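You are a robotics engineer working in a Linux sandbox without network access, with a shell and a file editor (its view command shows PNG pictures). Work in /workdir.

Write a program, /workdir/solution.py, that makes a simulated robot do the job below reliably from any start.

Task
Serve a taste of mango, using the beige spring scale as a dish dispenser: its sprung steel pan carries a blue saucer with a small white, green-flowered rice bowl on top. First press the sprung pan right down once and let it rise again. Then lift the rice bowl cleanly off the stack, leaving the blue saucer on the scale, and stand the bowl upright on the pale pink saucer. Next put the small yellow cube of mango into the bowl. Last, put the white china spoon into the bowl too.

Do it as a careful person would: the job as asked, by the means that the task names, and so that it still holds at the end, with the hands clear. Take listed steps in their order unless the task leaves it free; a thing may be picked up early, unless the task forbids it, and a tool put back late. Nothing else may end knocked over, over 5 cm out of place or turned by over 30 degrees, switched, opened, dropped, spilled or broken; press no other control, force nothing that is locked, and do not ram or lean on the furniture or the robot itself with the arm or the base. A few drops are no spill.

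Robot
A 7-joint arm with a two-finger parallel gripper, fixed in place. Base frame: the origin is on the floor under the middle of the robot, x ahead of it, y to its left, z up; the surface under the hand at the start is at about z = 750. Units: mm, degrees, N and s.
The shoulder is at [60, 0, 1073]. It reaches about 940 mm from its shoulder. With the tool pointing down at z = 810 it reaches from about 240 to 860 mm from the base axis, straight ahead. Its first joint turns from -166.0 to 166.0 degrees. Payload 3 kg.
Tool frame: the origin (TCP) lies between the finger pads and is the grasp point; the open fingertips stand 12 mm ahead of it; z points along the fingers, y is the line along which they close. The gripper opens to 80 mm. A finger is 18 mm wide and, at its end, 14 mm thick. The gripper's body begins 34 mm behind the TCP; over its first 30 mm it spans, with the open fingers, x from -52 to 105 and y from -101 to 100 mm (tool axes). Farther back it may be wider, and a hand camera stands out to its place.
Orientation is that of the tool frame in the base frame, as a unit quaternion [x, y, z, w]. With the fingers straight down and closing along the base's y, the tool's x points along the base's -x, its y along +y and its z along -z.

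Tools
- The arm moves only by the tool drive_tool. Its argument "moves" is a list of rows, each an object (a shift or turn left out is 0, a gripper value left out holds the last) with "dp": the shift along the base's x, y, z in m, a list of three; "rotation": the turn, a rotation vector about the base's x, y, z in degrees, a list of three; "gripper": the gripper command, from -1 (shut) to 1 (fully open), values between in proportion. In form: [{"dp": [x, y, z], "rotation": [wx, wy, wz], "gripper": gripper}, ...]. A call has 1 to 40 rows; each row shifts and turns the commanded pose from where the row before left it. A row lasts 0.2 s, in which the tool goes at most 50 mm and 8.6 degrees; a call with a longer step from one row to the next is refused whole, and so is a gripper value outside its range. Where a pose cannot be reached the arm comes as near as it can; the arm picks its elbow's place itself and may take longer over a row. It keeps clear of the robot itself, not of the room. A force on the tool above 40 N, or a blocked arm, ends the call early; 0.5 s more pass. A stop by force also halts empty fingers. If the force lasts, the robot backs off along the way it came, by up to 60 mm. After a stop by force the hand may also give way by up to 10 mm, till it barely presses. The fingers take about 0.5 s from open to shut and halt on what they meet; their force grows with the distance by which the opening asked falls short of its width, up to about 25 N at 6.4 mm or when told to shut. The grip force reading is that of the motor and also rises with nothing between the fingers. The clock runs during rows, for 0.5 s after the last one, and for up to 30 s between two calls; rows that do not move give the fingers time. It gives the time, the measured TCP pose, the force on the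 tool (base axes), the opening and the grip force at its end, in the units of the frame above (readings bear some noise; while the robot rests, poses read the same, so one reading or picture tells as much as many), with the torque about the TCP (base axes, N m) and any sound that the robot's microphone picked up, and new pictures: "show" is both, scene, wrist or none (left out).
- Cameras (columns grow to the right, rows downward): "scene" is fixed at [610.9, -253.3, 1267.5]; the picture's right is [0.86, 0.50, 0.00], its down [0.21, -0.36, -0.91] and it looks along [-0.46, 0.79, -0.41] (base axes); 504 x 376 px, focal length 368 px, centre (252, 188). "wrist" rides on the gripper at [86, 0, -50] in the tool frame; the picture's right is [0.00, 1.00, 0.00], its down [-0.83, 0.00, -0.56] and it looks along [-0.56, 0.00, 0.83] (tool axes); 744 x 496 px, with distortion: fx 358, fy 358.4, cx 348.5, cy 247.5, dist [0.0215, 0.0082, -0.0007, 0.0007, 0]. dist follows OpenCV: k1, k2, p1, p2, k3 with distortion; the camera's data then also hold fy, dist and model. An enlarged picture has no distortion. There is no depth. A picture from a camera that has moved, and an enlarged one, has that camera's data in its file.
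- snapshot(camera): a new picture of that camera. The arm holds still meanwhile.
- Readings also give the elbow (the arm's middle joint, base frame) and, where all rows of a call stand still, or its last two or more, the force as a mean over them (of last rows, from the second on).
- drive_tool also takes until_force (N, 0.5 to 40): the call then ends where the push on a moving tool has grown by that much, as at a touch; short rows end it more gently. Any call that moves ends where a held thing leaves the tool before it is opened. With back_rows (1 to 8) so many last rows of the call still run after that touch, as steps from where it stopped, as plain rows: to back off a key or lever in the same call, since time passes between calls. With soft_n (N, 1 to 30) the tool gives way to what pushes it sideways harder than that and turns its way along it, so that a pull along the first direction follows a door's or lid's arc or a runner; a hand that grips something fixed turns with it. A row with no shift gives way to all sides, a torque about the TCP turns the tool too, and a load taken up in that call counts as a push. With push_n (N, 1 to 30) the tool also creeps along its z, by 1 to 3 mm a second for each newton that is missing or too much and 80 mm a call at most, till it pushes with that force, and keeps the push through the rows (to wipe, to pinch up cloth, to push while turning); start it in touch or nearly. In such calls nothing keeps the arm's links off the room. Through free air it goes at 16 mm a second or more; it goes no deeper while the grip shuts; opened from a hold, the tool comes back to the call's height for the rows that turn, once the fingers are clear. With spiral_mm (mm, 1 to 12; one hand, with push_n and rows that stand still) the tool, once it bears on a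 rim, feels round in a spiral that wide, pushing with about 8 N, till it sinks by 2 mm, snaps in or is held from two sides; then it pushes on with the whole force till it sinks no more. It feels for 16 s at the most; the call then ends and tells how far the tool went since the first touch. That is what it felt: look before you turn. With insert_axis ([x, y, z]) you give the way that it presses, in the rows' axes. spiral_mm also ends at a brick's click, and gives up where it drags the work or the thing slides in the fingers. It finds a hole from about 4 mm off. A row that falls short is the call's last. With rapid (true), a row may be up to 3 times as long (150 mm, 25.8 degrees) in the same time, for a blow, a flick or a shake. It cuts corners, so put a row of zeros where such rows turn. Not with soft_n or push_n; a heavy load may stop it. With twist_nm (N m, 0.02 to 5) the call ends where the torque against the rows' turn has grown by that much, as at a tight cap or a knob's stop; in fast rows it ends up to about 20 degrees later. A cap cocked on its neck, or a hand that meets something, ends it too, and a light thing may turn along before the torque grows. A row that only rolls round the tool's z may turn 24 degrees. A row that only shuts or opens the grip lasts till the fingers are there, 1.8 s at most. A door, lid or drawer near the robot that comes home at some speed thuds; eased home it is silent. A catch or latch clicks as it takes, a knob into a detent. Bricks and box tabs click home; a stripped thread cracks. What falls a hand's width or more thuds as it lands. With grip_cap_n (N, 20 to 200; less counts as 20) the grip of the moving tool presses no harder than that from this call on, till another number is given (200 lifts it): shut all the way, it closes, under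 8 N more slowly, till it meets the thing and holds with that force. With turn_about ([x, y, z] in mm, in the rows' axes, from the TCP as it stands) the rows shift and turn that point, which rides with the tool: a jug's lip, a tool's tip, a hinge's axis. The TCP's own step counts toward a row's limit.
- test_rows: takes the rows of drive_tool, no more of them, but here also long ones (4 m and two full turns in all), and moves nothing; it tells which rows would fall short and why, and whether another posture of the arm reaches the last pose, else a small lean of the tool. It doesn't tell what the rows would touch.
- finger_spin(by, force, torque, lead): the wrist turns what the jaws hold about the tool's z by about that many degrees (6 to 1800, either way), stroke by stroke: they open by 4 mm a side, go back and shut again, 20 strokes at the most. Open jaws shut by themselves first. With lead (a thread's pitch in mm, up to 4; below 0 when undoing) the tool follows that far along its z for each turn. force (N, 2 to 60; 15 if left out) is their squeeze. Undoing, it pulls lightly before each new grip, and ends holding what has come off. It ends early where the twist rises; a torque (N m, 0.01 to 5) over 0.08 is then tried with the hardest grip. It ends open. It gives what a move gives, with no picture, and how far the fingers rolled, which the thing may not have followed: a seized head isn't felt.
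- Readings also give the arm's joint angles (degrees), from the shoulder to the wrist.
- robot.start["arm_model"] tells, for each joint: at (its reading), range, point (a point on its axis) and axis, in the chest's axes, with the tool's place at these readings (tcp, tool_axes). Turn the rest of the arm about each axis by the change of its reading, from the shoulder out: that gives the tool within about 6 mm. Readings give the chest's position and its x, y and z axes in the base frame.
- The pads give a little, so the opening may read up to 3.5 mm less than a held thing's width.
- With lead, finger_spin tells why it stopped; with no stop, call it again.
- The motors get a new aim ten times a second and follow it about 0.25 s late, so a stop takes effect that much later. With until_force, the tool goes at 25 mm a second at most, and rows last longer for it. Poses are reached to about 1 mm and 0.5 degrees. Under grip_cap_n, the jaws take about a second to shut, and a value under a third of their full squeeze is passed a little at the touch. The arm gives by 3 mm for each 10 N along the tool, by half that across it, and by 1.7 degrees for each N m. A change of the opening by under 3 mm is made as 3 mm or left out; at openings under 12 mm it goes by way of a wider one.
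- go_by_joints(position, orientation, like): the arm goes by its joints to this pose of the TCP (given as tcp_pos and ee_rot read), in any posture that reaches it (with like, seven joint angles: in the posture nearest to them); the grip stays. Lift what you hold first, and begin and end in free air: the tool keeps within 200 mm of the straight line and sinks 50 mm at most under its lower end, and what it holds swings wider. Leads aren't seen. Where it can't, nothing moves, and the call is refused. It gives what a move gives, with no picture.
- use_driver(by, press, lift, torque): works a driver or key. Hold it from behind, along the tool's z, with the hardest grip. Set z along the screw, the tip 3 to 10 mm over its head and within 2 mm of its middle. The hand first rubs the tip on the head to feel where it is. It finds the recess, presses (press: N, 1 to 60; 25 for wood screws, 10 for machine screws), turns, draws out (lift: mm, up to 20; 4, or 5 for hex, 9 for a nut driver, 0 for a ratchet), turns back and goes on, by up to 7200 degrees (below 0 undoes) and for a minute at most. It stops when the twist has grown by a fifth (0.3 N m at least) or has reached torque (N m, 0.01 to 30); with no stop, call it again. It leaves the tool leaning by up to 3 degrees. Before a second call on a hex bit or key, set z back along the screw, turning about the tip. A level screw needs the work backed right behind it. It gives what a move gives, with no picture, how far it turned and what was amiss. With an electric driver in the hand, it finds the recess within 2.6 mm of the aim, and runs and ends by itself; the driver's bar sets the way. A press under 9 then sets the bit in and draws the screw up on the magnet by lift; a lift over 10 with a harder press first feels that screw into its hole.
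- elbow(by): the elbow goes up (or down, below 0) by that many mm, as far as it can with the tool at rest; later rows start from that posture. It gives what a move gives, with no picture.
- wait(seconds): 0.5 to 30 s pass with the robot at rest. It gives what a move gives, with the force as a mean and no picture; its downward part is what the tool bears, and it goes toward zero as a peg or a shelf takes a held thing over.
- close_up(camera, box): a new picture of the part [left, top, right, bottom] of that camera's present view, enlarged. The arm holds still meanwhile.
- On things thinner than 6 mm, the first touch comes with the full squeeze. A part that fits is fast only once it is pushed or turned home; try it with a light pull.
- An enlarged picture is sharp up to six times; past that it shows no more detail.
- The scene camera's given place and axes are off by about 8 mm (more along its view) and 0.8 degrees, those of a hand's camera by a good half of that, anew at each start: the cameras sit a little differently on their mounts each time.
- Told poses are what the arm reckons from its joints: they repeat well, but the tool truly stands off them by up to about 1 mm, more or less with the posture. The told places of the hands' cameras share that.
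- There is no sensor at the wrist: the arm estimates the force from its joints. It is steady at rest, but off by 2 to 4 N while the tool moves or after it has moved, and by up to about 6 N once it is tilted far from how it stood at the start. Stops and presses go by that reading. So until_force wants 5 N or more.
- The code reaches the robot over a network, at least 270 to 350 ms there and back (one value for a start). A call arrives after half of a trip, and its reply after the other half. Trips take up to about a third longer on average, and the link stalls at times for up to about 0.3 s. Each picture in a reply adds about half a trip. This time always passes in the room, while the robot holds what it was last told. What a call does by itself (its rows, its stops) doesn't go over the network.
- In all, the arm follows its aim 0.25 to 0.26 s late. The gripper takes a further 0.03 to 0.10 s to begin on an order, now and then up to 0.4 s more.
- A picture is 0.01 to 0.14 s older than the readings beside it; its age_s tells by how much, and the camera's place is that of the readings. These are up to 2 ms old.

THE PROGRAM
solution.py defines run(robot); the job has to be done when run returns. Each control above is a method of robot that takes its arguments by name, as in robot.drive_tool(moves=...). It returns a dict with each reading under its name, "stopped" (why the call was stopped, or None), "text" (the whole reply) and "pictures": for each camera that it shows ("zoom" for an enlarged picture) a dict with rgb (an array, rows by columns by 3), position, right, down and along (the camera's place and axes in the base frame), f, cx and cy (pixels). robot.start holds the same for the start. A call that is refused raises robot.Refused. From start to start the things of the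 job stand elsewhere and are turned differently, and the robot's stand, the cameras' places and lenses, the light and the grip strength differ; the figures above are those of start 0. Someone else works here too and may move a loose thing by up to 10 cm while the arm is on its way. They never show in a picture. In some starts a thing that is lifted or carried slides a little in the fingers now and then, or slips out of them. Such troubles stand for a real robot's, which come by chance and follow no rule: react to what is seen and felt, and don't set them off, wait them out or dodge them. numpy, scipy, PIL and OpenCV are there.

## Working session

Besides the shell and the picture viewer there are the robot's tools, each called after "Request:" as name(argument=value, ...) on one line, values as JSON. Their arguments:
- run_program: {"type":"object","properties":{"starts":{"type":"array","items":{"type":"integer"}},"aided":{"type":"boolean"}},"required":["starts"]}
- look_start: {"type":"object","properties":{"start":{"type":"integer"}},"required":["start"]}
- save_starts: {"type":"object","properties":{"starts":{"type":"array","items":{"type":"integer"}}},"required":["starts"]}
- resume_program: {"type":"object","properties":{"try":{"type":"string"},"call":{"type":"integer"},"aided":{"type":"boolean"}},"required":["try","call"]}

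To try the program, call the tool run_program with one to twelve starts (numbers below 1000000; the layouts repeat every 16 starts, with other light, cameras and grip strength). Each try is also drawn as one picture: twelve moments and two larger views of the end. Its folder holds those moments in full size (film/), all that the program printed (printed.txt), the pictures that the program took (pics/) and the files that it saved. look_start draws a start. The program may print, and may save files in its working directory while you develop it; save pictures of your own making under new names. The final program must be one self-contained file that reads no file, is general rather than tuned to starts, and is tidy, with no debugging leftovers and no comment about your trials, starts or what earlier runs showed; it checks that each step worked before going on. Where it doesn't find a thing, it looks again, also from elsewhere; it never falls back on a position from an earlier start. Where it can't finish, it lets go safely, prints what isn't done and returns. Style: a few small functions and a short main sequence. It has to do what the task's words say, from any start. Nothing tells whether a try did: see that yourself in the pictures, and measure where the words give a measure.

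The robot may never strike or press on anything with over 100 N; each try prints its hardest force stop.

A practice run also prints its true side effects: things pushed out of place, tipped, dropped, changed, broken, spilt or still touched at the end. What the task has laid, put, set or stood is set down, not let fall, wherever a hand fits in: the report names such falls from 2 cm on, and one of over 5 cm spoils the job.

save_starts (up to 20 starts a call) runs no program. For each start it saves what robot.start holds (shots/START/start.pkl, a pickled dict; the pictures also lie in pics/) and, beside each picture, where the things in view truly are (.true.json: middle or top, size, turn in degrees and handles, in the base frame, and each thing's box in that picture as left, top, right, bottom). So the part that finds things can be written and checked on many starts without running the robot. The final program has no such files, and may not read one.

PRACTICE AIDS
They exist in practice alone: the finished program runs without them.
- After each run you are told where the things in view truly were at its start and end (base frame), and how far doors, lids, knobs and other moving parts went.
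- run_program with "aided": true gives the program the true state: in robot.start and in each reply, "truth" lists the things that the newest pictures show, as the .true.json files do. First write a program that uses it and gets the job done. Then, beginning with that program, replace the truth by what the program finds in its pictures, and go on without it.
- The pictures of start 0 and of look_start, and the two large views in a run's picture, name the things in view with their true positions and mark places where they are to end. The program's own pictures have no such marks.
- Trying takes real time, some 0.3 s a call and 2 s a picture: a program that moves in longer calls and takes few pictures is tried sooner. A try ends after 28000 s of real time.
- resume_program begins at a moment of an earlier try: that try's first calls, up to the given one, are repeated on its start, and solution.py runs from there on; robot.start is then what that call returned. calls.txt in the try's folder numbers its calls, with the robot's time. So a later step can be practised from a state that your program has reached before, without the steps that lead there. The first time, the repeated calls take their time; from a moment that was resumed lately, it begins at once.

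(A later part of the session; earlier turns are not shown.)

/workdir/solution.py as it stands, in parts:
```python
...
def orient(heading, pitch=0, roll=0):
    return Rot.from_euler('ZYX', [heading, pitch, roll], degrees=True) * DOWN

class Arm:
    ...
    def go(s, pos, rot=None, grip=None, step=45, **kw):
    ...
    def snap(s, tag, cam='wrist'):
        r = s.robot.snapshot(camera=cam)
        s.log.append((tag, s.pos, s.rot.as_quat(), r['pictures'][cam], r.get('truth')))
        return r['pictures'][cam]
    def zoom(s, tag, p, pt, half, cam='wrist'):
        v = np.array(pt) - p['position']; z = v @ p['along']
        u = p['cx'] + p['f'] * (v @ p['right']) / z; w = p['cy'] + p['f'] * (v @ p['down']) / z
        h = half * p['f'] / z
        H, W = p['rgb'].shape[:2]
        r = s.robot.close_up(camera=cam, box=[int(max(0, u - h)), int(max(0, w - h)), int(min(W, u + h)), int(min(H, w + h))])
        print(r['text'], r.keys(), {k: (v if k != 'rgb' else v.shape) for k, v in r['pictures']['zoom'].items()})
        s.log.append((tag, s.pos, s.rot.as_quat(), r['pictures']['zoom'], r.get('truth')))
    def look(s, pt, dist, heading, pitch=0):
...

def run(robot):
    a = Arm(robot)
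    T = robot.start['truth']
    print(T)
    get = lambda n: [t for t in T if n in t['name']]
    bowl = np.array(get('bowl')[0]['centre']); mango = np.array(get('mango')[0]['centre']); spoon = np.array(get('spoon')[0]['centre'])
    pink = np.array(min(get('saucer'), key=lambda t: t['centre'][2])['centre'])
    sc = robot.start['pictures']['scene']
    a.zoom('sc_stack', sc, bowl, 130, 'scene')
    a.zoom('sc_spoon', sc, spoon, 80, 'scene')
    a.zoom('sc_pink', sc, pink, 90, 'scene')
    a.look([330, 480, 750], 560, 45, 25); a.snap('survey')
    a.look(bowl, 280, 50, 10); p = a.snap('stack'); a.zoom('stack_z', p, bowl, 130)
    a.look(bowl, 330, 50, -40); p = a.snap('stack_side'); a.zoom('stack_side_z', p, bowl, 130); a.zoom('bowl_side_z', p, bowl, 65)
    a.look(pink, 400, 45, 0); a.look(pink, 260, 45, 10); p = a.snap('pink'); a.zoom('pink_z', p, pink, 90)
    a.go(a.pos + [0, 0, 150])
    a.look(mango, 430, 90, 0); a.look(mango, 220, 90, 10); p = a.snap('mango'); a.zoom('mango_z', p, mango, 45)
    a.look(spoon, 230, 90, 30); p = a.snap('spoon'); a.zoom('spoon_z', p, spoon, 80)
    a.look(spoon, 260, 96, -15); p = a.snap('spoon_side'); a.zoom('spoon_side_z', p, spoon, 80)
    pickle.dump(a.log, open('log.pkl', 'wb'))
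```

View /workdir/v/a.png

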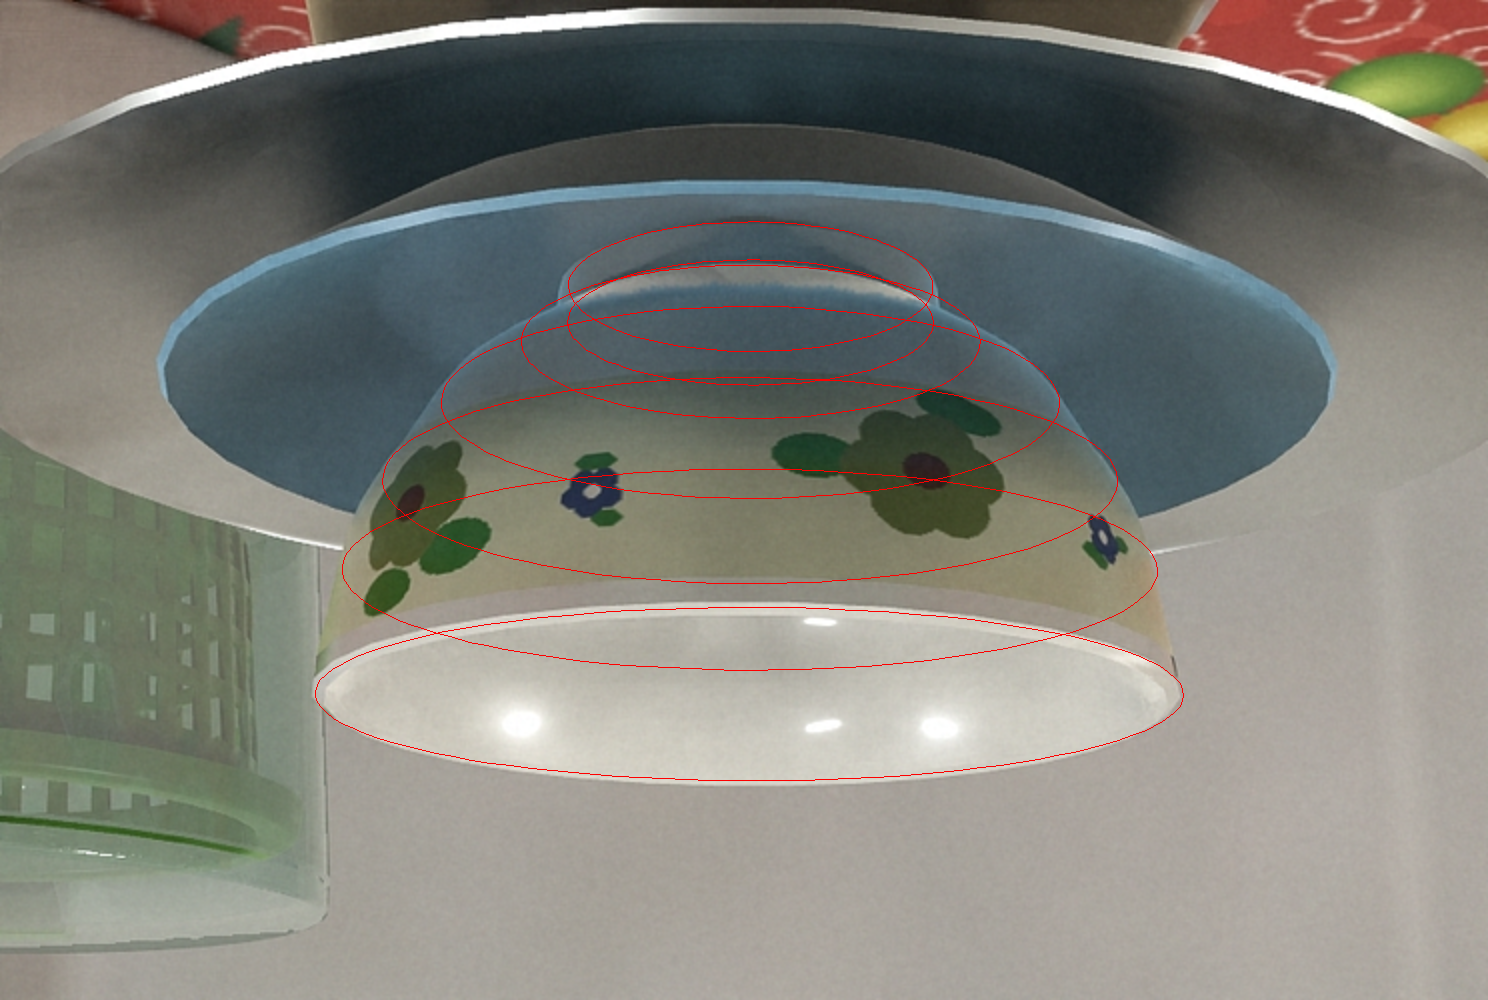

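View /workdir/v/b.png

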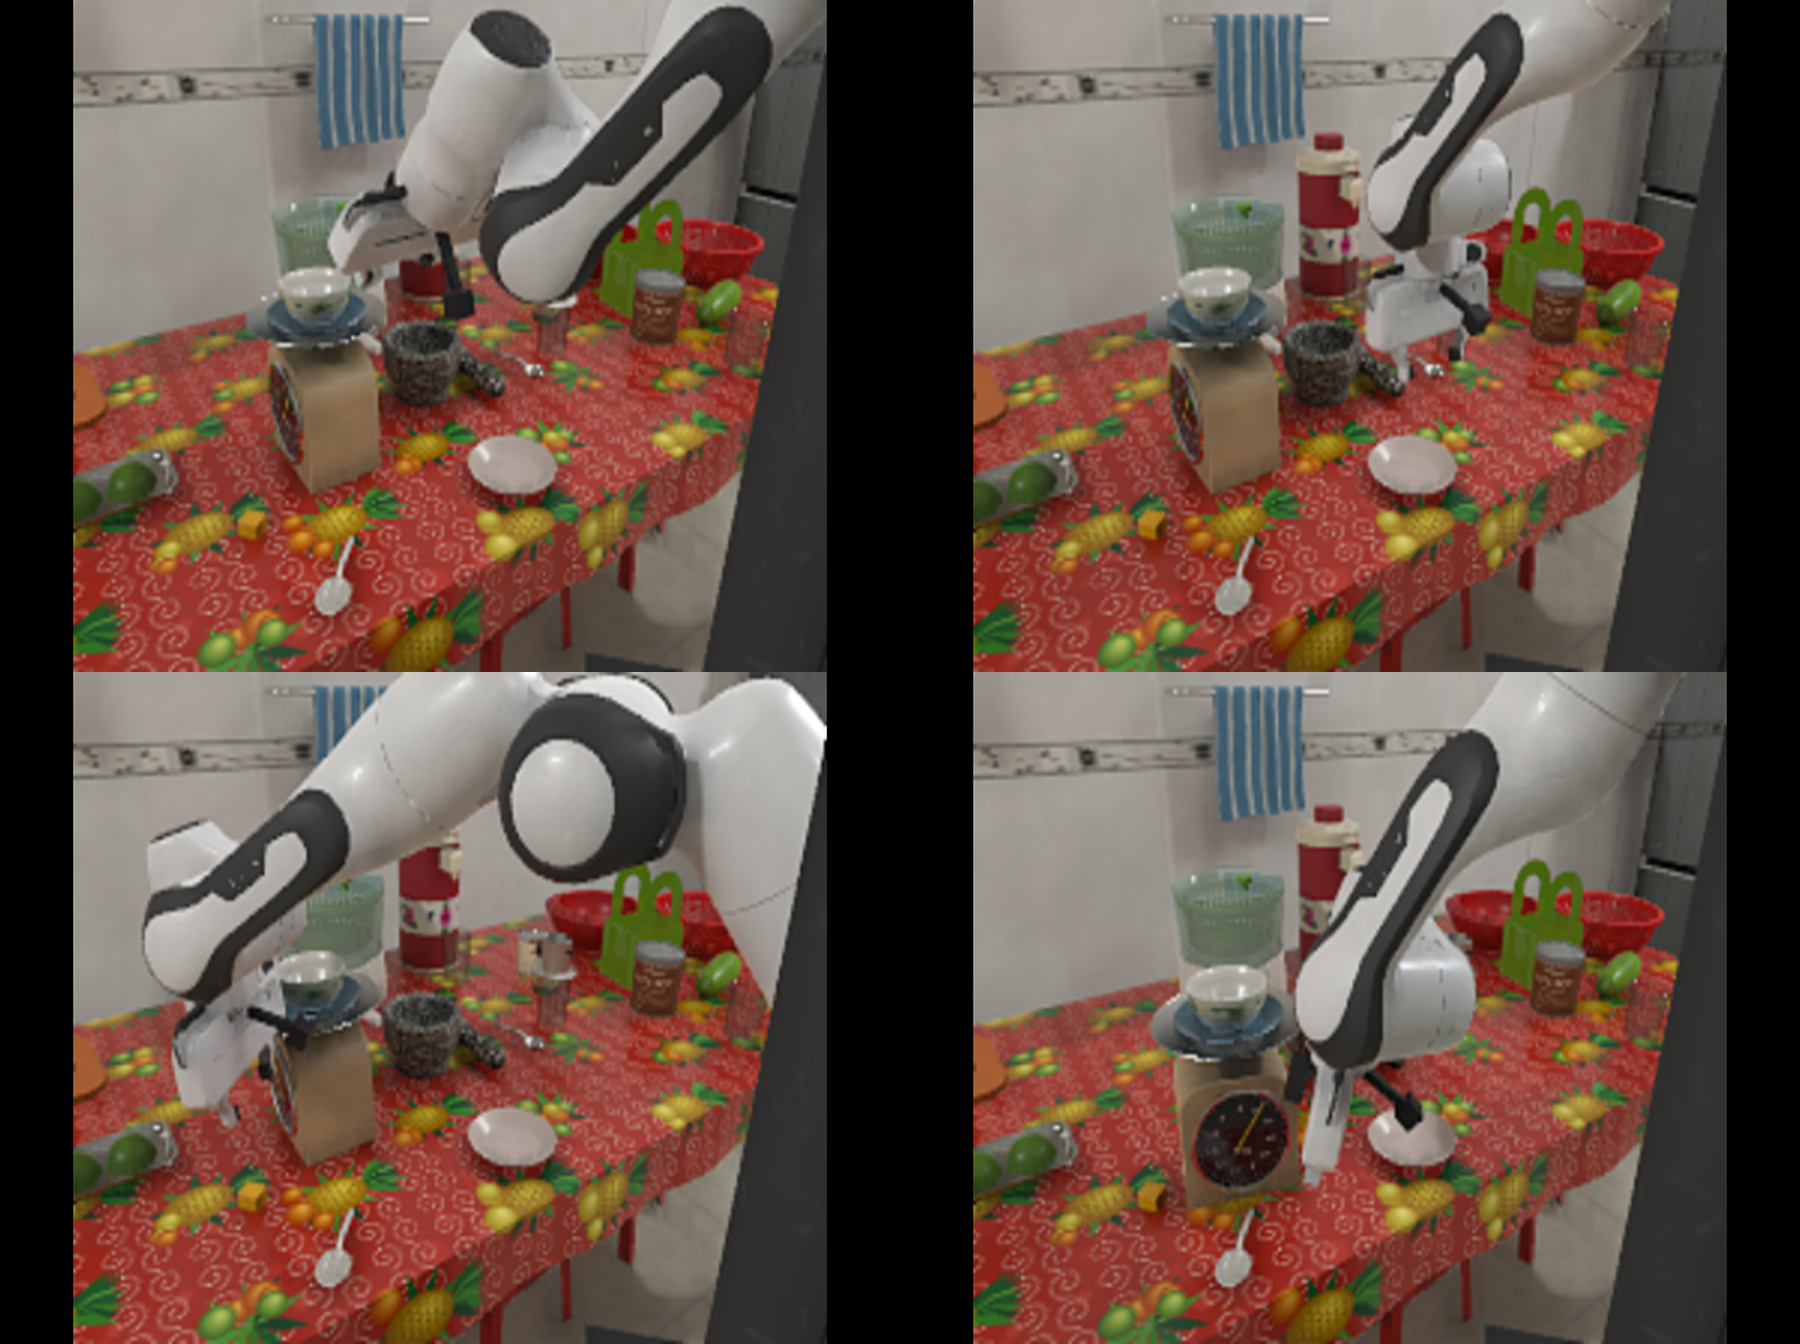

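```bash
cd /workdir; python3 - <<'E'
s=open('solution.py').read()
s=s[:s.index('def run(robot)')]
s=s.replace("        print(r['text'], r.keys(), {k: (v if k != 'rgb' else v.shape) for k, v in r['pictures']['zoom'].items()})\n","")
s+='''    def grip(s, w, **kw):
        s.last = s.robot.drive_tool(moves=[{'gripper': w / 40 - 1}, {}, {}], **kw)
        print('grip', w, s.last['finger_gap'], s.last['gripper_force'], s.last['ft_force'], s.last['ft_torque'], s.last['stopped'])
def unit(a): return np.array([np.cos(np.radians(a)), np.sin(np.radians(a)), 0])
Z = np.array([0, 0, 1.])
'''
open('explib.py','w').write(s)
s+='''
def run(robot):
    a = Arm(robot)
    try: main(a, robot)
    finally: pickle.dump(a.log, open('log.pkl', 'wb'))
def main(a, robot):
    sc = robot.start['pictures']['scene']
    def get(n):
        T = robot.snapshot(camera='scene')['truth']
        t = min([t for t in T if n in t['name']], key=lambda t: t['centre'][2]); print('   TRUE', t)
        return np.array(t['centre']), t['yaw']
    bowl, _ = get('bowl'); c = bowl * [1, 1, 0]
    R = orient(45, -20); tip = c - 91 * unit(45) + 958 * Z; tcp = tip - R.apply([0, 0, 12])
    a.go(tcp + 150 * Z, R, grip=0); a.zoom('hand', sc, a.pos + 80 * Z, 160, 'scene')
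    a.go(tcp + 15 * Z, R)
    a.go(tcp - 10 * Z, R, step=5, until_force=6); print(a.last['text'])
    for k in range(8):
        a.go(a.pos - 3 * Z, R, step=3)
        if a.last['ft_force'][2] > 27: break
    a.snap('press'); a.zoom('press_s', sc, bowl - 80 * Z, 170, 'scene'); print(a.log[-1][-1])
    a.go(tcp + 15 * Z, R, step=8); a.go(tcp + 120 * Z, R)
    R = orient(45, 0, 12); g = c - 50 * unit(135) + 996 * Z; print('tool z', R.apply(Z))
    a.go(g - R.apply(60 * Z), R, grip=30); a.snap('pre')
    a.go(g, R, step=15); a.grip(0); a.snap('held0'); get('bowl')
    a.go(g + 50 * Z, R, step=10); a.grip(0); a.snap('held1'); get('bowl'); a.zoom('held_s', sc, a.pos, 130, 'scene')
    pink, _ = get('saucer'); p = pink * [1, 1, 0]
    d = g - c + p; a.go(d + 50 * Z, R, step=30); d[2] = 996 - 951 + 754
    a.go(d + 50 * Z, R, step=30); a.snap('over'); get('bowl')
    a.go(d + 10 * Z, R, step=15); a.go(d - 6 * Z, R, step=2, until_force=6); get('bowl')
    a.grip(24); a.go(a.pos - R.apply(50 * Z), R, step=15); a.go(a.pos * [1, 1, 0] + 1080 * Z, orient(45)); a.snap('placed'); b, _ = get('bowl')
    m, yaw = get('mango'); h = yaw if yaw > -20 else yaw + 180; R = orient(h)
    a.go([m[0], m[1], 1080], R, grip=50); a.go([m[0], m[1], 830], R); a.snap('m_pre'); m, yaw = get('mango'); a.go([m[0], m[1], 830], R)
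    a.go([m[0], m[1], 769], R, step=15); a.grip(34); a.grip(26.5); a.snap('m_held')
    a.go([m[0], m[1], 830], R, step=15); a.grip(26.5); get('mango')
    a.go([m[0], m[1], 1080], R); R = orient(45); a.go([b[0], b[1], 1080], R); a.go([b[0], b[1], 850], R); a.snap('m_over'); get('mango')
    a.go([b[0], b[1], 800], R, step=15); a.go([b[0], b[1], 776], R, step=2, until_force=6); get('mango'); a.zoom('m_in_s', sc, a.pos, 110, 'scene')
    a.go(a.pos + 3 * Z, R); a.grip(33); get('mango'); a.go([b[0], b[1], 850], R, step=15); a.snap('m_done'); a.go([b[0], b[1], 1080], R)
    s, yaw = get('spoon'); h = yaw % 360; sign = 1
    if h > 250: h -= 180; sign = -1
    R = orient(h, -10 * sign); g = s * [1, 1, 0] - 8 * unit(yaw) + 766 * Z
    a.go([g[0], g[1], 1080], R, grip=34); a.go(g + 70 * Z, R); a.snap('s_pre'); get('spoon'); a.go(g + 10 * Z, R, step=15); a.go(g, R, step=3, until_force=8)
    a.grip(0); a.snap('s_held'); a.go(g + 60 * Z, R, step=15); a.snap('s_up'); get('spoon'); a.go([g[0], g[1], 1080], R)
    R = orient(45, 10 * sign); d = b * [1, 1, 0] - sign * 27 * unit(45) + 812 * Z
    a.go([d[0], d[1], 1080], R); a.go(d + 50 * Z, R); a.snap('s_over'); a.go(d + 15 * Z, R, step=15); a.go(d - 6 * Z, R, step=2, until_force=5); a.snap('s_in'); get('spoon')
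    a.zoom('s_in_s', sc, a.pos, 110, 'scene')
    a.grip(22); get('spoon'); a.go(d + 60 * Z, R, step=15); a.snap('s_done'); a.go(d + 200 * Z, R); a.zoom('end_s', sc, b, 90, 'scene')
'''
open('solution.py','w').write(s)
E
cat > show.py <<'E'
import pickle,cv2,numpy as np,sys,glob
L=pickle.load(open(glob.glob(f'runs/{sys.argv[1]}*/log.pkl')[0],'rb'))
ims=[]
for l in L:
    if len(sys.argv)>2 and not any(l[0].startswith(k) for k in sys.argv[2:]): continue
    im=np.zeros((500,744,3),np.uint8); r=l[3]['rgb'][...,::-1]; im[:r.shape[0],:r.shape[1]]=r
    if r.shape[1]<600: im=cv2.resize(r,(744,555))[27:527]
    cv2.putText(im,l[0],(5,25),0,.9,(255,255,0),2); ims.append(cv2.resize(im,(496,333),interpolation=cv2.INTER_AREA))
while len(ims)%4: ims.append(ims[0]*0)
cv2.imwrite('v/a.png',np.vstack([np.hstack(ims[i:i+4]) for i in range(0,len(ims),4)]))
E
```

```text
(no output)
```

Request:
run_program(starts=[7], aided=true)

```text
start 7: the program ran to its end; ended at 126 s after 96 calls; force stops 0; side effects: none; picture: runs/003_start7/film.png
truly, at the start (base frame, mm): spring scale pan middle [389.0, 672.0, 951.0], slid to 2.2 (shut 0.0, open 22.0); green-flowered rice bowl middle [389.0, 672.0, 979.0], turned -135.0 degrees; melamine saucer middle [487.0, 298.0, 761.0], turned 89.0 degrees; mango piece middle [142.0, 713.0, 762.0], turned 6.0 degrees; china spoon middle [53.0, 675.0, 757.0], turned -76.0 degrees; melamine saucer middle [389.0, 672.0, 958.0], turned -135.0 degrees
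truly, at the end (base frame, mm): spring scale pan middle [388.0, 671.0, 952.0], slid to 0.6 (shut 0.0, open 22.0); green-flowered rice bowl middle [490.0, 294.0, 782.0], turned -135.0 degrees; melamine saucer middle [487.0, 298.0, 761.0], turned 89.0 degrees; mango piece middle [142.0, 713.0, 762.0], turned 6.0 degrees; china spoon middle [508.0, 312.0, 795.0], turned -135.0 degrees; melamine saucer middle [388.0, 671.0, 960.0], turned -135.0 degrees; stone pestle middle [669.0, 469.0, 770.0], turned -32.0 degrees; drip coffee filter middle [813.0, 318.0, 885.0], turned -135.0 degrees; stone mortar middle [601.0, 559.0, 798.0], turned -135.0 degrees; steel spoon middle [743.0, 389.0, 757.0], turned -130.0 degrees; drinking glass middle [813.0, 318.0, 803.0], turned -135.0 degrees; spring scale middle [388.0, 671.0, 833.0], turned -135.0 degrees
truly, parts that move: spring scale pan slides from 0 (shut) to 22 (open) mm: 2.2 at the start, 0.6 to 19.4 on the way, 0.6 at the end; salad spinner crank turns from 0 (shut) to 360 (open) degrees: 0 at the start, 0 to 0 on the way, 0 at the end
65.0]}
go [  51.  683. 1080.] err [0.  1.5 0.6] 0.43 None F [0.4, 1.7, -0.9] gap 32.5 0.1 q [61.7, 41.4, 47.5, 67.0, -29.1, 93.6, 1.1] t 93.6
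go [ 51. 683. 836.] err [-0.4 -0.7  0. ] 0.31 None F [0.7, 0.8, -0.5] gap 32.5 0.1 q [61.1, 54.4, 40.9, 82.6, -38.0, 67.7, 6.7] t 95.6
   TRUE {'name': 'china spoon', 'centre': [53.0, 675.0, 757.0], 'size': [125.0, 42.0, 15.0], 'yaw': -76.0, 'tilt': 0, 'foot_top_z': [750.0, 765.0]}
go [ 51. 683. 776.] err [ 0.3 -0.8 -0.5] 0.31 None F [0.9, 0.9, -0.6] gap 32.5 0.1 q [63.2, 60.0, 37.8, 80.9, -40.1, 63.3, 7.3] t 98.6
go [ 51. 683. 766.] err [-0.4 -0.1  0.1] 0.57 None F [1.3, 0.1, 0.8] gap 32.5 0.0 q [63.3, 61.0, 37.4, 80.6, -40.1, 62.3, 7.6] t 100.2
grip 0 7.3 27.8 [1.2, 0.8, 0.2] [0.13, 0.26, 0.11] None
go [ 51. 683. 826.] err [ 0.1  0.2 -0.7] 0.17 None F [1.3, 0.6, -0.3] gap 7.3 27.6 q [61.1, 55.8, 41.0, 82.1, -38.8, 67.2, 7.1] t 104.0
   TRUE {'name': 'china spoon', 'centre': [53.0, 675.0, 816.0], 'size': [125.0, 42.0, 15.0], 'yaw': -76.0, 'tilt': 1, 'foot_top_z': [809.0, 824.0]}
go [  51.  683. 1080.] err [0.5 0.  1.1] 0.16 None F [-0.4, 1.3, -2.5] gap 7.3 28.1 q [60.7, 41.1, 48.6, 68.0, -29.6, 93.1, 1.2] t 107.0
go [ 509.  313. 1080.] err [-0.3  0.  -0.7] 0.41 None F [1.1, 0.6, -1.0] gap 7.3 28.3 q [5.3, -6.2, 28.6, 126.5, 6.3, 48.8, -14.8] t 110.9
go [509. 313. 862.] err [-0.5  0.5 -0.6] 0.22 None F [1.6, 0.7, -0.6] gap 7.3 28.5 q [7.9, 19.2, 24.7, 134.4, -16.2, 19.0, 0.5] t 112.7
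go [509. 313. 827.] err [ 0.7 -0.3  0.5] 0.22 None F [0.9, 0.9, -0.1] gap 7.3 27.7 q [11.2, 24.0, 20.4, 133.4, -20.3, 15.2, 3.4] t 114.7
go [509. 313. 806.] err [ 0.4 -0.3  4.8] 0.24 stopped in row 11: the force on the tool changed by as much as was asked; the commanded pose now lies on the row's line, as far along as the tool got F [0.6, 2.3, -0.6] gap 7.3 28.5 q [13.4, 26.3, 18.0, 132.6, -22.0, 13.7, 5.2] t 117.7
   TRUE {'name': 'steel spoon', 'centre': [743.0, 389.0, 757.0], 'size': [150.0, 42.0, 14.0], 'yaw': -130.0, 'tilt': 0, 'foot_top_z': [750.0, 764.0]}
grip 22 22.1 0.0 [1.0, 2.6, -1.3] [-0.12, 0.03, 0.21] None
   TRUE {'name': 'steel spoon', 'centre': [743.0, 389.0, 757.0], 'size': [150.0, 42.0, 14.0], 'yaw': -130.0, 'tilt': 0, 'foot_top_z': [750.0, 764.0]}
go [509. 313. 872.] err [-1.   0.  -0.5] 0.24 None F [1.0, 0.1, -0.6] gap 22.1 0.1 q [7.5, 17.6, 25.5, 134.6, -14.5, 20.5, -0.3] t 123.2
go [ 509.  313. 1012.] err [-0.4 -0.2  0.6] 0.1 None F [1.4, 1.7, -2.0] gap 22.1 0.0 q [2.3, -0.5, 32.3, 131.2, 3.5, 39.3, -12.8] t 125.3
```

```bash
cd /workdir; d=$(ls -d runs/* | tail -1); cut -c1-330 $d/printed.txt; python3 show.py $(basename $d)
```

```text
   TRUE {'name': 'green-flowered rice bowl', 'centre': [389.0, 672.0, 979.0], 'size': [108.0, 103.0, 56.0], 'yaw': -135.0, 'tilt': 0, 'foot_top_z': [951.0, 1007.0]}
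go [ 322.  605. 1119.] err [ 0.3  0.  -0.7] 0.3 None F [0.9, -0.6, 0.8] gap 0.0 22.5 q [37.3, 10.0, 32.6, 106.0, -17.7, 48.5, 33.7] t 3.5
go [322. 605. 984.] err [-0.2 -0.7  0.3] 0.21 None F [0.8, 1.0, -0.2] gap 0.0 22.4 q [40.5, 19.3, 27.9, 114.3, -29.6, 32.9, 43.3] t 5.5
go [322. 605. 959.] err [ 0.4  0.2 16.3] 0.62 stopped in row 5: the force on the tool changed by as much as was asked; the commanded pose now lies on the row's line, as far along as the tool got F [3.5, -1.9, 3.3] gap 0.0 22.2 q [41.4, 20.1, 26.8, 114.5, -31.7, 31.6, 44.9] t 7.3
clock: 7.3
tcp_pos: [322.2, 605.0, 975.6]
ee_rot: [-0.379, 0.908, 0.067, 0.165]
ft_force: [3.5, -1.9, 3.3]
ft_torque: [0.07, 0.19, 0.16]
finger_gap: 0.0
gripper_force: 22.2
joint angles: [41.4, 20.1, 26.8, 114.5, -31.7, 31.6, 44.9]
elbow: [169.2, 146.1, 1344.0]
joints allow a turn about the tool's z of: [80.0, -270.0]
chest position: [-0.1, -0.1, 1073.0]
chest axes: [[1.0, 0.0, 0.0], [0.0, 1.0, 0.0001], [0.0, -0.0001, 1.0]]
stopped in row 5: the force on the tool changed by as much as was asked; the commanded pose now lies on the row's line, as far along as the tool got
go [322. 605. 973.] err [0.  0.2 1.6] 0.28 None F [3.6, 1.6, 4.4] gap 0.0 22.0 q [41.2, 20.3, 27.0, 114.3, -30.9, 31.9, 44.7] t 8.3
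go [322. 605. 971.] err [ 0.2 -0.2  0.8] 0.21 None F [3.3, 1.5, 6.5] gap 0.0 22.4 q [41.3, 20.6, 26.8, 114.4, -31.3, 31.6, 45.0] t 9.3
go [322. 605. 969.] err [0.  0.3 1.1] 0.41 None F [1.4, 0.1, 8.1] gap 0.0 22.0 q [41.7, 20.8, 26.5, 114.1, -31.8, 32.1, 45.3] t 10.4
go [322. 605. 967.] err [-0.1  0.   0.9] 0.54 None F [1.4, 0.2, 9.9] gap 0.0 21.9 q [41.3, 21.1, 26.9, 114.2, -31.3, 31.5, 44.4] t 11.4
go [322. 605. 965.] err [0.1 0.  0.9] 0.3 None F [2.9, -0.7, 12.8] gap 0.0 22.1 q [41.6, 21.2, 26.4, 114.5, -32.0, 30.8, 45.4] t 12.4
go [322. 605. 963.] err [-0.1  0.4  0.9] 0.54 None F [1.9, -0.2, 14.1] gap 0.0 22.1 q [42.3, 21.4, 25.9, 114.2, -32.8, 31.2, 46.5] t 13.5
go [322. 606. 961.] err [0.4 0.3 1.7] 0.18 None F [2.1, 1.3, 14.6] gap 0.0 22.0 q [41.9, 21.7, 26.2, 114.2, -32.4, 30.8, 45.6] t 14.5
go [323. 606. 960.] err [0.3 0.2 0.6] 0.3 None F [2.7, 2.6, 16.3] gap 0.0 22.1 q [42.0, 21.9, 26.0, 114.3, -32.8, 30.4, 45.9] t 15.5
[{'name': 'spring scale pan', 'centre': [389.0, 672.0, 933.0], 'moves': 'slides', 'axis': [0.0, 0.0, -1.0], 'now': 19.4, 'shut_open': [0.0, 22.0]}, {'name': 'green-flowered rice bowl', 'centre': [389.0, 672.0, 961.0], 'size': [108.0, 103.0, 56.0], 'yaw': -135.0, 'tilt': 0, 'foot_top_z': [934.0, 989.0]}, {'name': 'melamine saucer
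go [322. 605. 984.] err [-0.3  0.1 -9. ] 0.17 None F [3.7, 4.2, 2.9] gap 0.0 21.5 q [41.3, 20.1, 27.0, 114.3, -30.7, 32.2, 44.6] t 18.1
go [ 322.  605. 1089.] err [-0.9 -2.2 -1.7] 0.54 None F [1.5, 0.2, -0.3] gap 0.0 21.8 q [38.0, 11.2, 31.6, 109.0, -19.2, 44.8, 35.2] t 19.6
tool z [-0.14701577  0.14701577 -0.9781476 ]
go [ 433.  628. 1055.] err [0.4 0.8 0.1] 0.36 None F [1.8, 1.4, -0.6] gap 30.0 0.1 q [34.8, 37.1, 31.2, 73.9, -7.2, 70.4, 17.0] t 21.1
go [424. 637. 996.] err [-0.6  0.2  0.1] 0.2 None F [1.3, 1.0, 0.5] gap 30.0 0.0 q [35.5, 39.4, 30.4, 79.1, -7.9, 62.5, 17.8] t 23.5
grip 0 2.8 28.3 [-0.3, 1.8, 0.9] [-0.04, 0.49, -0.1] None
   TRUE {'name': 'green-flowered rice bowl', 'centre': [391.0, 669.0, 977.0], 'size': [108.0, 103.0, 56.0], 'yaw': -135.0, 'tilt': 2, 'foot_top_z': [948.0, 1007.0]}
go [ 424.  637. 1046.] err [-1.  -0.6 -1.4] 0.32 None F [0.6, 0.8, -1.3] gap 2.8 28.3 q [35.9, 37.3, 30.7, 74.9, -7.3, 68.7, 18.2] t 28.0
grip 0 2.8 28.6 [0.2, 0.6, -1.0] [0.02, 0.11, -0.19] None
   TRUE {'name': 'green-flowered rice bowl', 'centre': [390.0, 669.0, 1025.0], 'size': [108.0, 103.0, 56.0], 'yaw': -135.0, 'tilt': 3, 'foot_top_z': [994.0, 1056.0]}
   TRUE {'name': 'melamine saucer', 'centre': [487.0, 298.0, 761.0], 'size': [140.0, 133.0, 22.0], 'yaw': 89.0, 'tilt': 0, 'foot_top_z': [750.0, 772.0]}
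go [ 522.  263. 1046.] err [0.5 0.3 0.5] 0.3 None F [2.4, 1.4, -1.3] gap 2.8 27.9 q [2.8, 0.9, 23.5, 120.8, 12.1, 62.6, -24.6] t 34.9
go [522. 263. 849.] err [-0.5  1.  -0.5] 0.09 None F [1.5, 0.2, -1.4] gap 2.8 27.9 q [3.7, 21.7, 23.5, 128.4, 5.0, 35.7, -23.2] t 37.1
   TRUE {'name': 'green-flowered rice bowl', 'centre': [488.0, 296.0, 828.0], 'size': [108.0, 103.0, 56.0], 'yaw': -135.0, 'tilt': 3, 'foot_top_z': [798.0, 859.0]}
go [522. 263. 809.] err [ 0.1 -0.3  0.5] 0.14 None F [1.5, 1.5, -0.9] gap 2.8 28.4 q [4.9, 27.0, 21.8, 127.7, 3.1, 31.2, -22.8] t 39.5
go [522. 263. 793.] err [ 1.  -0.7  9.3] 0.72 stopped in row 7: the force on the tool changed by as much as was asked; the commanded pose now lies on the row's line, as far along as the tool got F [1.8, 2.1, 0.3] gap 2.8 27.5 q [4.6, 28.3, 21.9, 127.2, 3.3, 30.9, -23.4] t 41.8
   TRUE {'name': 'green-flowered rice bowl', 'centre': [489.0, 295.0, 783.0], 'size': [108.0, 103.0, 56.0], 'yaw': -135.0, 'tilt': 2, 'foot_top_z': [753.0, 813.0]}
grip 24 23.8 0.0 [-0.5, 1.5, -0.6] [0.01, -0.24, 0.05] None
go [530. 255. 851.] err [-0.3  0.1 -0. ] 0.36 None F [2.0, 1.0, -0.4] gap 23.8 0.1 q [3.0, 21.7, 23.1, 127.5, 4.8, 37.0, -24.1] t 45.5
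go [ 529.  255. 1080.] err [0.3 0.  0.1] 0.29 None F [2.1, 1.2, -0.6] gap 23.8 0.1 q [4.4, -2.9, 23.9, 120.4, 1.0, 62.2, -17.4] t 47.6
   TRUE {'name': 'green-flowered rice bowl', 'centre': [490.0, 294.0, 782.0], 'size': [108.0, 103.0, 56.0], 'yaw': -135.0, 'tilt': 0, 'foot_top_z': [754.0, 810.0]}
   TRUE {'name': 'mango piece', 'centre': [142.0, 713.0, 762.0], 'size': [32.0, 28.0, 24.0], 'yaw': 6.0, 'tilt': 0, 'foot_top_z': [750.0, 774.0]}
go [ 142.  713. 1080.] err [-0.6 -0.2 -1. ] 0.3 None F [0.4, 0.3, 0.0] gap 49.8 0.0 q [57.0, 37.4, 39.4, 71.4, -23.3, 78.9, 88.9] t 52.9
go [142. 713. 830.] err [-0.1  0.7  0.6] 0.33 None F [0.7, 0.1, 0.2] gap 49.8 0.0 q [58.9, 52.6, 32.0, 83.1, -31.8, 53.3, 94.0] t 54.9
   TRUE {'name': 'mango piece', 'centre': [142.0, 713.0, 762.0], 'size': [32.0, 28.0, 24.0], 'yaw': 6.0, 'tilt': 0, 'foot_top_z': [750.0, 774.0]}
go [142. 713. 830.] err [ 0.5 -1.  -0.7] 0.37 None F [1.3, 1.0, -0.7] gap 49.8 0.1 q [58.8, 52.7, 32.1, 83.1, -31.5, 53.7, 93.7] t 57.0
go [142. 713. 769.] err [-0.4  0.1  0.3] 0.36 None F [0.0, 0.1, 0.2] gap 49.8 0.1 q [59.8, 59.4, 30.7, 80.6, -34.6, 49.6, 94.8] t 58.9
grip 34 33.9 0.1 [0.0, 0.0, -0.1] [0.11, 0.1, -0.04] None
grip 26.5 26.6 0.1 [0.1, 0.2, -0.1] [0.04, 0.1, -0.01] None
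go [142. 713. 830.] err [0.3 0.2 0. ] 0.17 None F [-0.6, 1.1, -0.5] gap 26.6 0.1 q [58.6, 52.8, 32.5, 83.0, -32.2, 53.7, 94.1] t 65.2
grip 26.5 26.6 0.1 [-0.4, 1.6, 0.0] [-0.09, -0.04, 0.05] None
   TRUE {'name': 'mango piece', 'centre': [142.0, 713.0, 762.0], 'size': [32.0, 28.0, 24.0], 'yaw': 6.0, 'tilt': 0, 'foot_top_z': [750.0, 774.0]}
go [ 142.  713. 1080.] err [-0.8 -0.1  0.1] 0.04 None F [0.1, 0.3, -0.8] gap 26.6 0.0 q [57.2, 37.5, 39.1, 71.1, -23.0, 79.1, 88.7] t 69.2
go [ 490.  294. 1080.] err [0.1 0.6 0.1] 0.4 None F [0.9, 2.0, -0.1] gap 26.6 0.0 q [6.6, -5.4, 27.0, 122.8, 3.2, 62.1, -13.3] t 72.6
go [490. 294. 850.] err [0.  0.3 0.6] 0.34 None F [1.0, 0.8, 0.1] gap 26.6 0.1 q [10.4, 18.7, 22.8, 132.9, -14.8, 30.6, 0.0] t 74.7
   TRUE {'name': 'mango piece', 'centre': [142.0, 713.0, 762.0], 'size': [32.0, 28.0, 24.0], 'yaw': 6.0, 'tilt': 0, 'foot_top_z': [750.0, 774.0]}
go [490. 294. 800.] err [ 0.1  0.2 -0.5] 0.34 None F [1.8, 1.5, -0.8] gap 26.6 0.1 q [11.7, 26.3, 20.2, 131.6, -21.9, 25.2, 5.0] t 77.4
go [490. 294. 776.] err [ 0.2 -0.9 -0.2] 0.36 None F [1.2, 0.1, 1.3] gap 26.6 0.1 q [12.9, 29.8, 18.4, 130.8, -23.5, 22.2, 5.9] t 80.7
   TRUE {'name': 'mango piece', 'centre': [142.0, 713.0, 762.0], 'size': [32.0, 28.0, 24.0], 'yaw': 6.0, 'tilt': 0, 'foot_top_z': [750.0, 774.0]}
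go [490. 293. 779.] err [-0.4  0.1 -1. ] 0.36 None F [0.0, 1.4, 1.5] gap 26.6 0.1 q [12.6, 29.5, 18.6, 131.0, -23.2, 22.4, 5.6] t 82.8
grip 33 31.6 0.0 [1.2, 0.3, 1.0] [-0.02, 0.28, 0.1] None
   TRUE {'name': 'mango piece', 'centre': [142.0, 713.0, 762.0], 'size': [32.0, 28.0, 24.0], 'yaw': 6.0, 'tilt': 0, 'foot_top_z': [750.0, 774.0]}
go [490. 294. 850.] err [-0.3  0.2  0.4] 0.35 None F [0.3, 1.0, -0.1] gap 32.5 0.0 q [8.3, 18.9, 24.8, 133.2, -15.7, 30.1, 0.5] t 86.8
go [ 490.  294. 1080.] err [ 0.1 -0.6  0.6] 0.12 None F [0.9, -0.3, -2.2] gap 32.5 0.0 q [4.5, -5.8, 29.0, 123.0, 3.0, 62.0, -13.0] t 89.3
   TRUE {'name': 'china spoon', 'centre': [53.0, 675.0, 757.0], 'size': [125.0, 42.0, 15.0], 'yaw': -76.0, 'tilt': 0, 'foot_top_z': [750.0, 765.0]}
go [  51.  683. 1080.] err [0.  1.5 0.6] 0.43 None F [0.4, 1.7, -0.9] gap 32.5 0.1 q [61.7, 41.4, 47.5, 67.0, -29.1, 93.6, 1.1] t 93.6
go [ 51. 683. 836.] err [-0.4 -0.7  0. ] 0.31 None F [0.7, 0.8, -0.5] gap 32.5 0.1 q [61.1, 54.4, 40.9, 82.6, -38.0, 67.7, 6.7] t 95.6
   TRUE {'name': 'china spoon', 'centre': [53.0, 675.0, 757.0], 'size': [125.0, 42.0, 15.0], 'yaw': -76.0, 'tilt': 0, 'foot_top_z': [750.0, 765.0]}
go [ 51. 683. 776.] err [ 0.3 -0.8 -0.5] 0.31 None F [0.9, 0.9, -0.6] gap 32.5 0.1 q [63.2, 60.0, 37.8, 80.9, -40.1, 63.3, 7.3] t 98.6
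go [ 51. 683. 766.] err [-0.4 -0.1  0.1] 0.57 None F [1.3, 0.1, 0.8] gap 32.5 0.0 q [63.3, 61.0, 37.4, 80.6, -40.1, 62.3, 7.6] t 100.2
grip 0 7.3 27.8 [1.2, 0.8, 0.2] [0.13, 0.26, 0.11] None
go [ 51. 683. 826.] err [ 0.1  0.2 -0.7] 0.17 None F [1.3, 0.6, -0.3] gap 7.3 27.6 q [61.1, 55.8, 41.0, 82.1, -38.8, 67.2, 7.1] t 104.0
   TRUE {'name': 'china spoon', 'centre': [53.0, 675.0, 816.0], 'size': [125.0, 42.0, 15.0], 'yaw': -76.0, 'tilt': 1, 'foot_top_z': [809.0, 824.0]}
go [  51.  683. 1080.] err [0.5 0.  1.1] 0.16 None F [-0.4, 1.3, -2.5] gap 7.3 28.1 q [60.7, 41.1, 48.6, 68.0, -29.6, 93.1, 1.2] t 107.0
go [ 509.  313. 1080.] err [-0.3  0.  -0.7] 0.41 None F [1.1, 0.6, -1.0] gap 7.3 28.3 q [5.3, -6.2, 28.6, 126.5, 6.3, 48.8, -14.8] t 110.9
go [509. 313. 862.] err [-0.5  0.5 -0.6] 0.22 None F [1.6, 0.7, -0.6] gap 7.3 28.5 q [7.9, 19.2, 24.7, 134.4, -16.2, 19.0, 0.5] t 112.7
go [509. 313. 827.] err [ 0.7 -0.3  0.5] 0.22 None F [0.9, 0.9, -0.1] gap 7.3 27.7 q [11.2, 24.0, 20.4, 133.4, -20.3, 15.2, 3.4] t 114.7
go [509. 313. 806.] err [ 0.4 -0.3  4.8] 0.24 stopped in row 11: the force on the tool changed by as much as was asked; the commanded pose now lies on the row's line, as far along as the tool got F [0.6, 2.3, -0.6] gap 7.3 28.5 q [13.4, 26.3, 18.0, 132.6, -22.0, 13.7, 5.2] t 117.7
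   TRUE {'name': 'steel spoon', 'centre': [743.0, 389.0, 757.0], 'size': [150.0, 42.0, 14.0], 'yaw': -130.0, 'tilt': 0, 'foot_top_z': [750.0, 764.0]}
grip 22 22.1 0.0 [1.0, 2.6, -1.3] [-0.12, 0.03, 0.21] None
   TRUE {'name': 'steel spoon', 'centre': [743.0, 389.0, 757.0], 'size': [150.0, 42.0, 14.0], 'yaw': -130.0, 'tilt': 0, 'foot_top_z': [750.0, 764.0]}
go [509. 313. 872.] err [-1.   0.  -0.5] 0.24 None F [1.0, 0.1, -0.6] gap 22.1 0.1 q [7.5, 17.6, 25.5, 134.6, -14.5, 20.5, -0.3] t 123.2
go [ 509.  313. 1012.] err [-0.4 -0.2  0.6] 0.1 None F [1.4, 1.7, -2.0] gap 22.1 0.0 q [2.3, -0.5, 32.3, 131.2, 3.5, 39.3, -12.8] t 125.3
```

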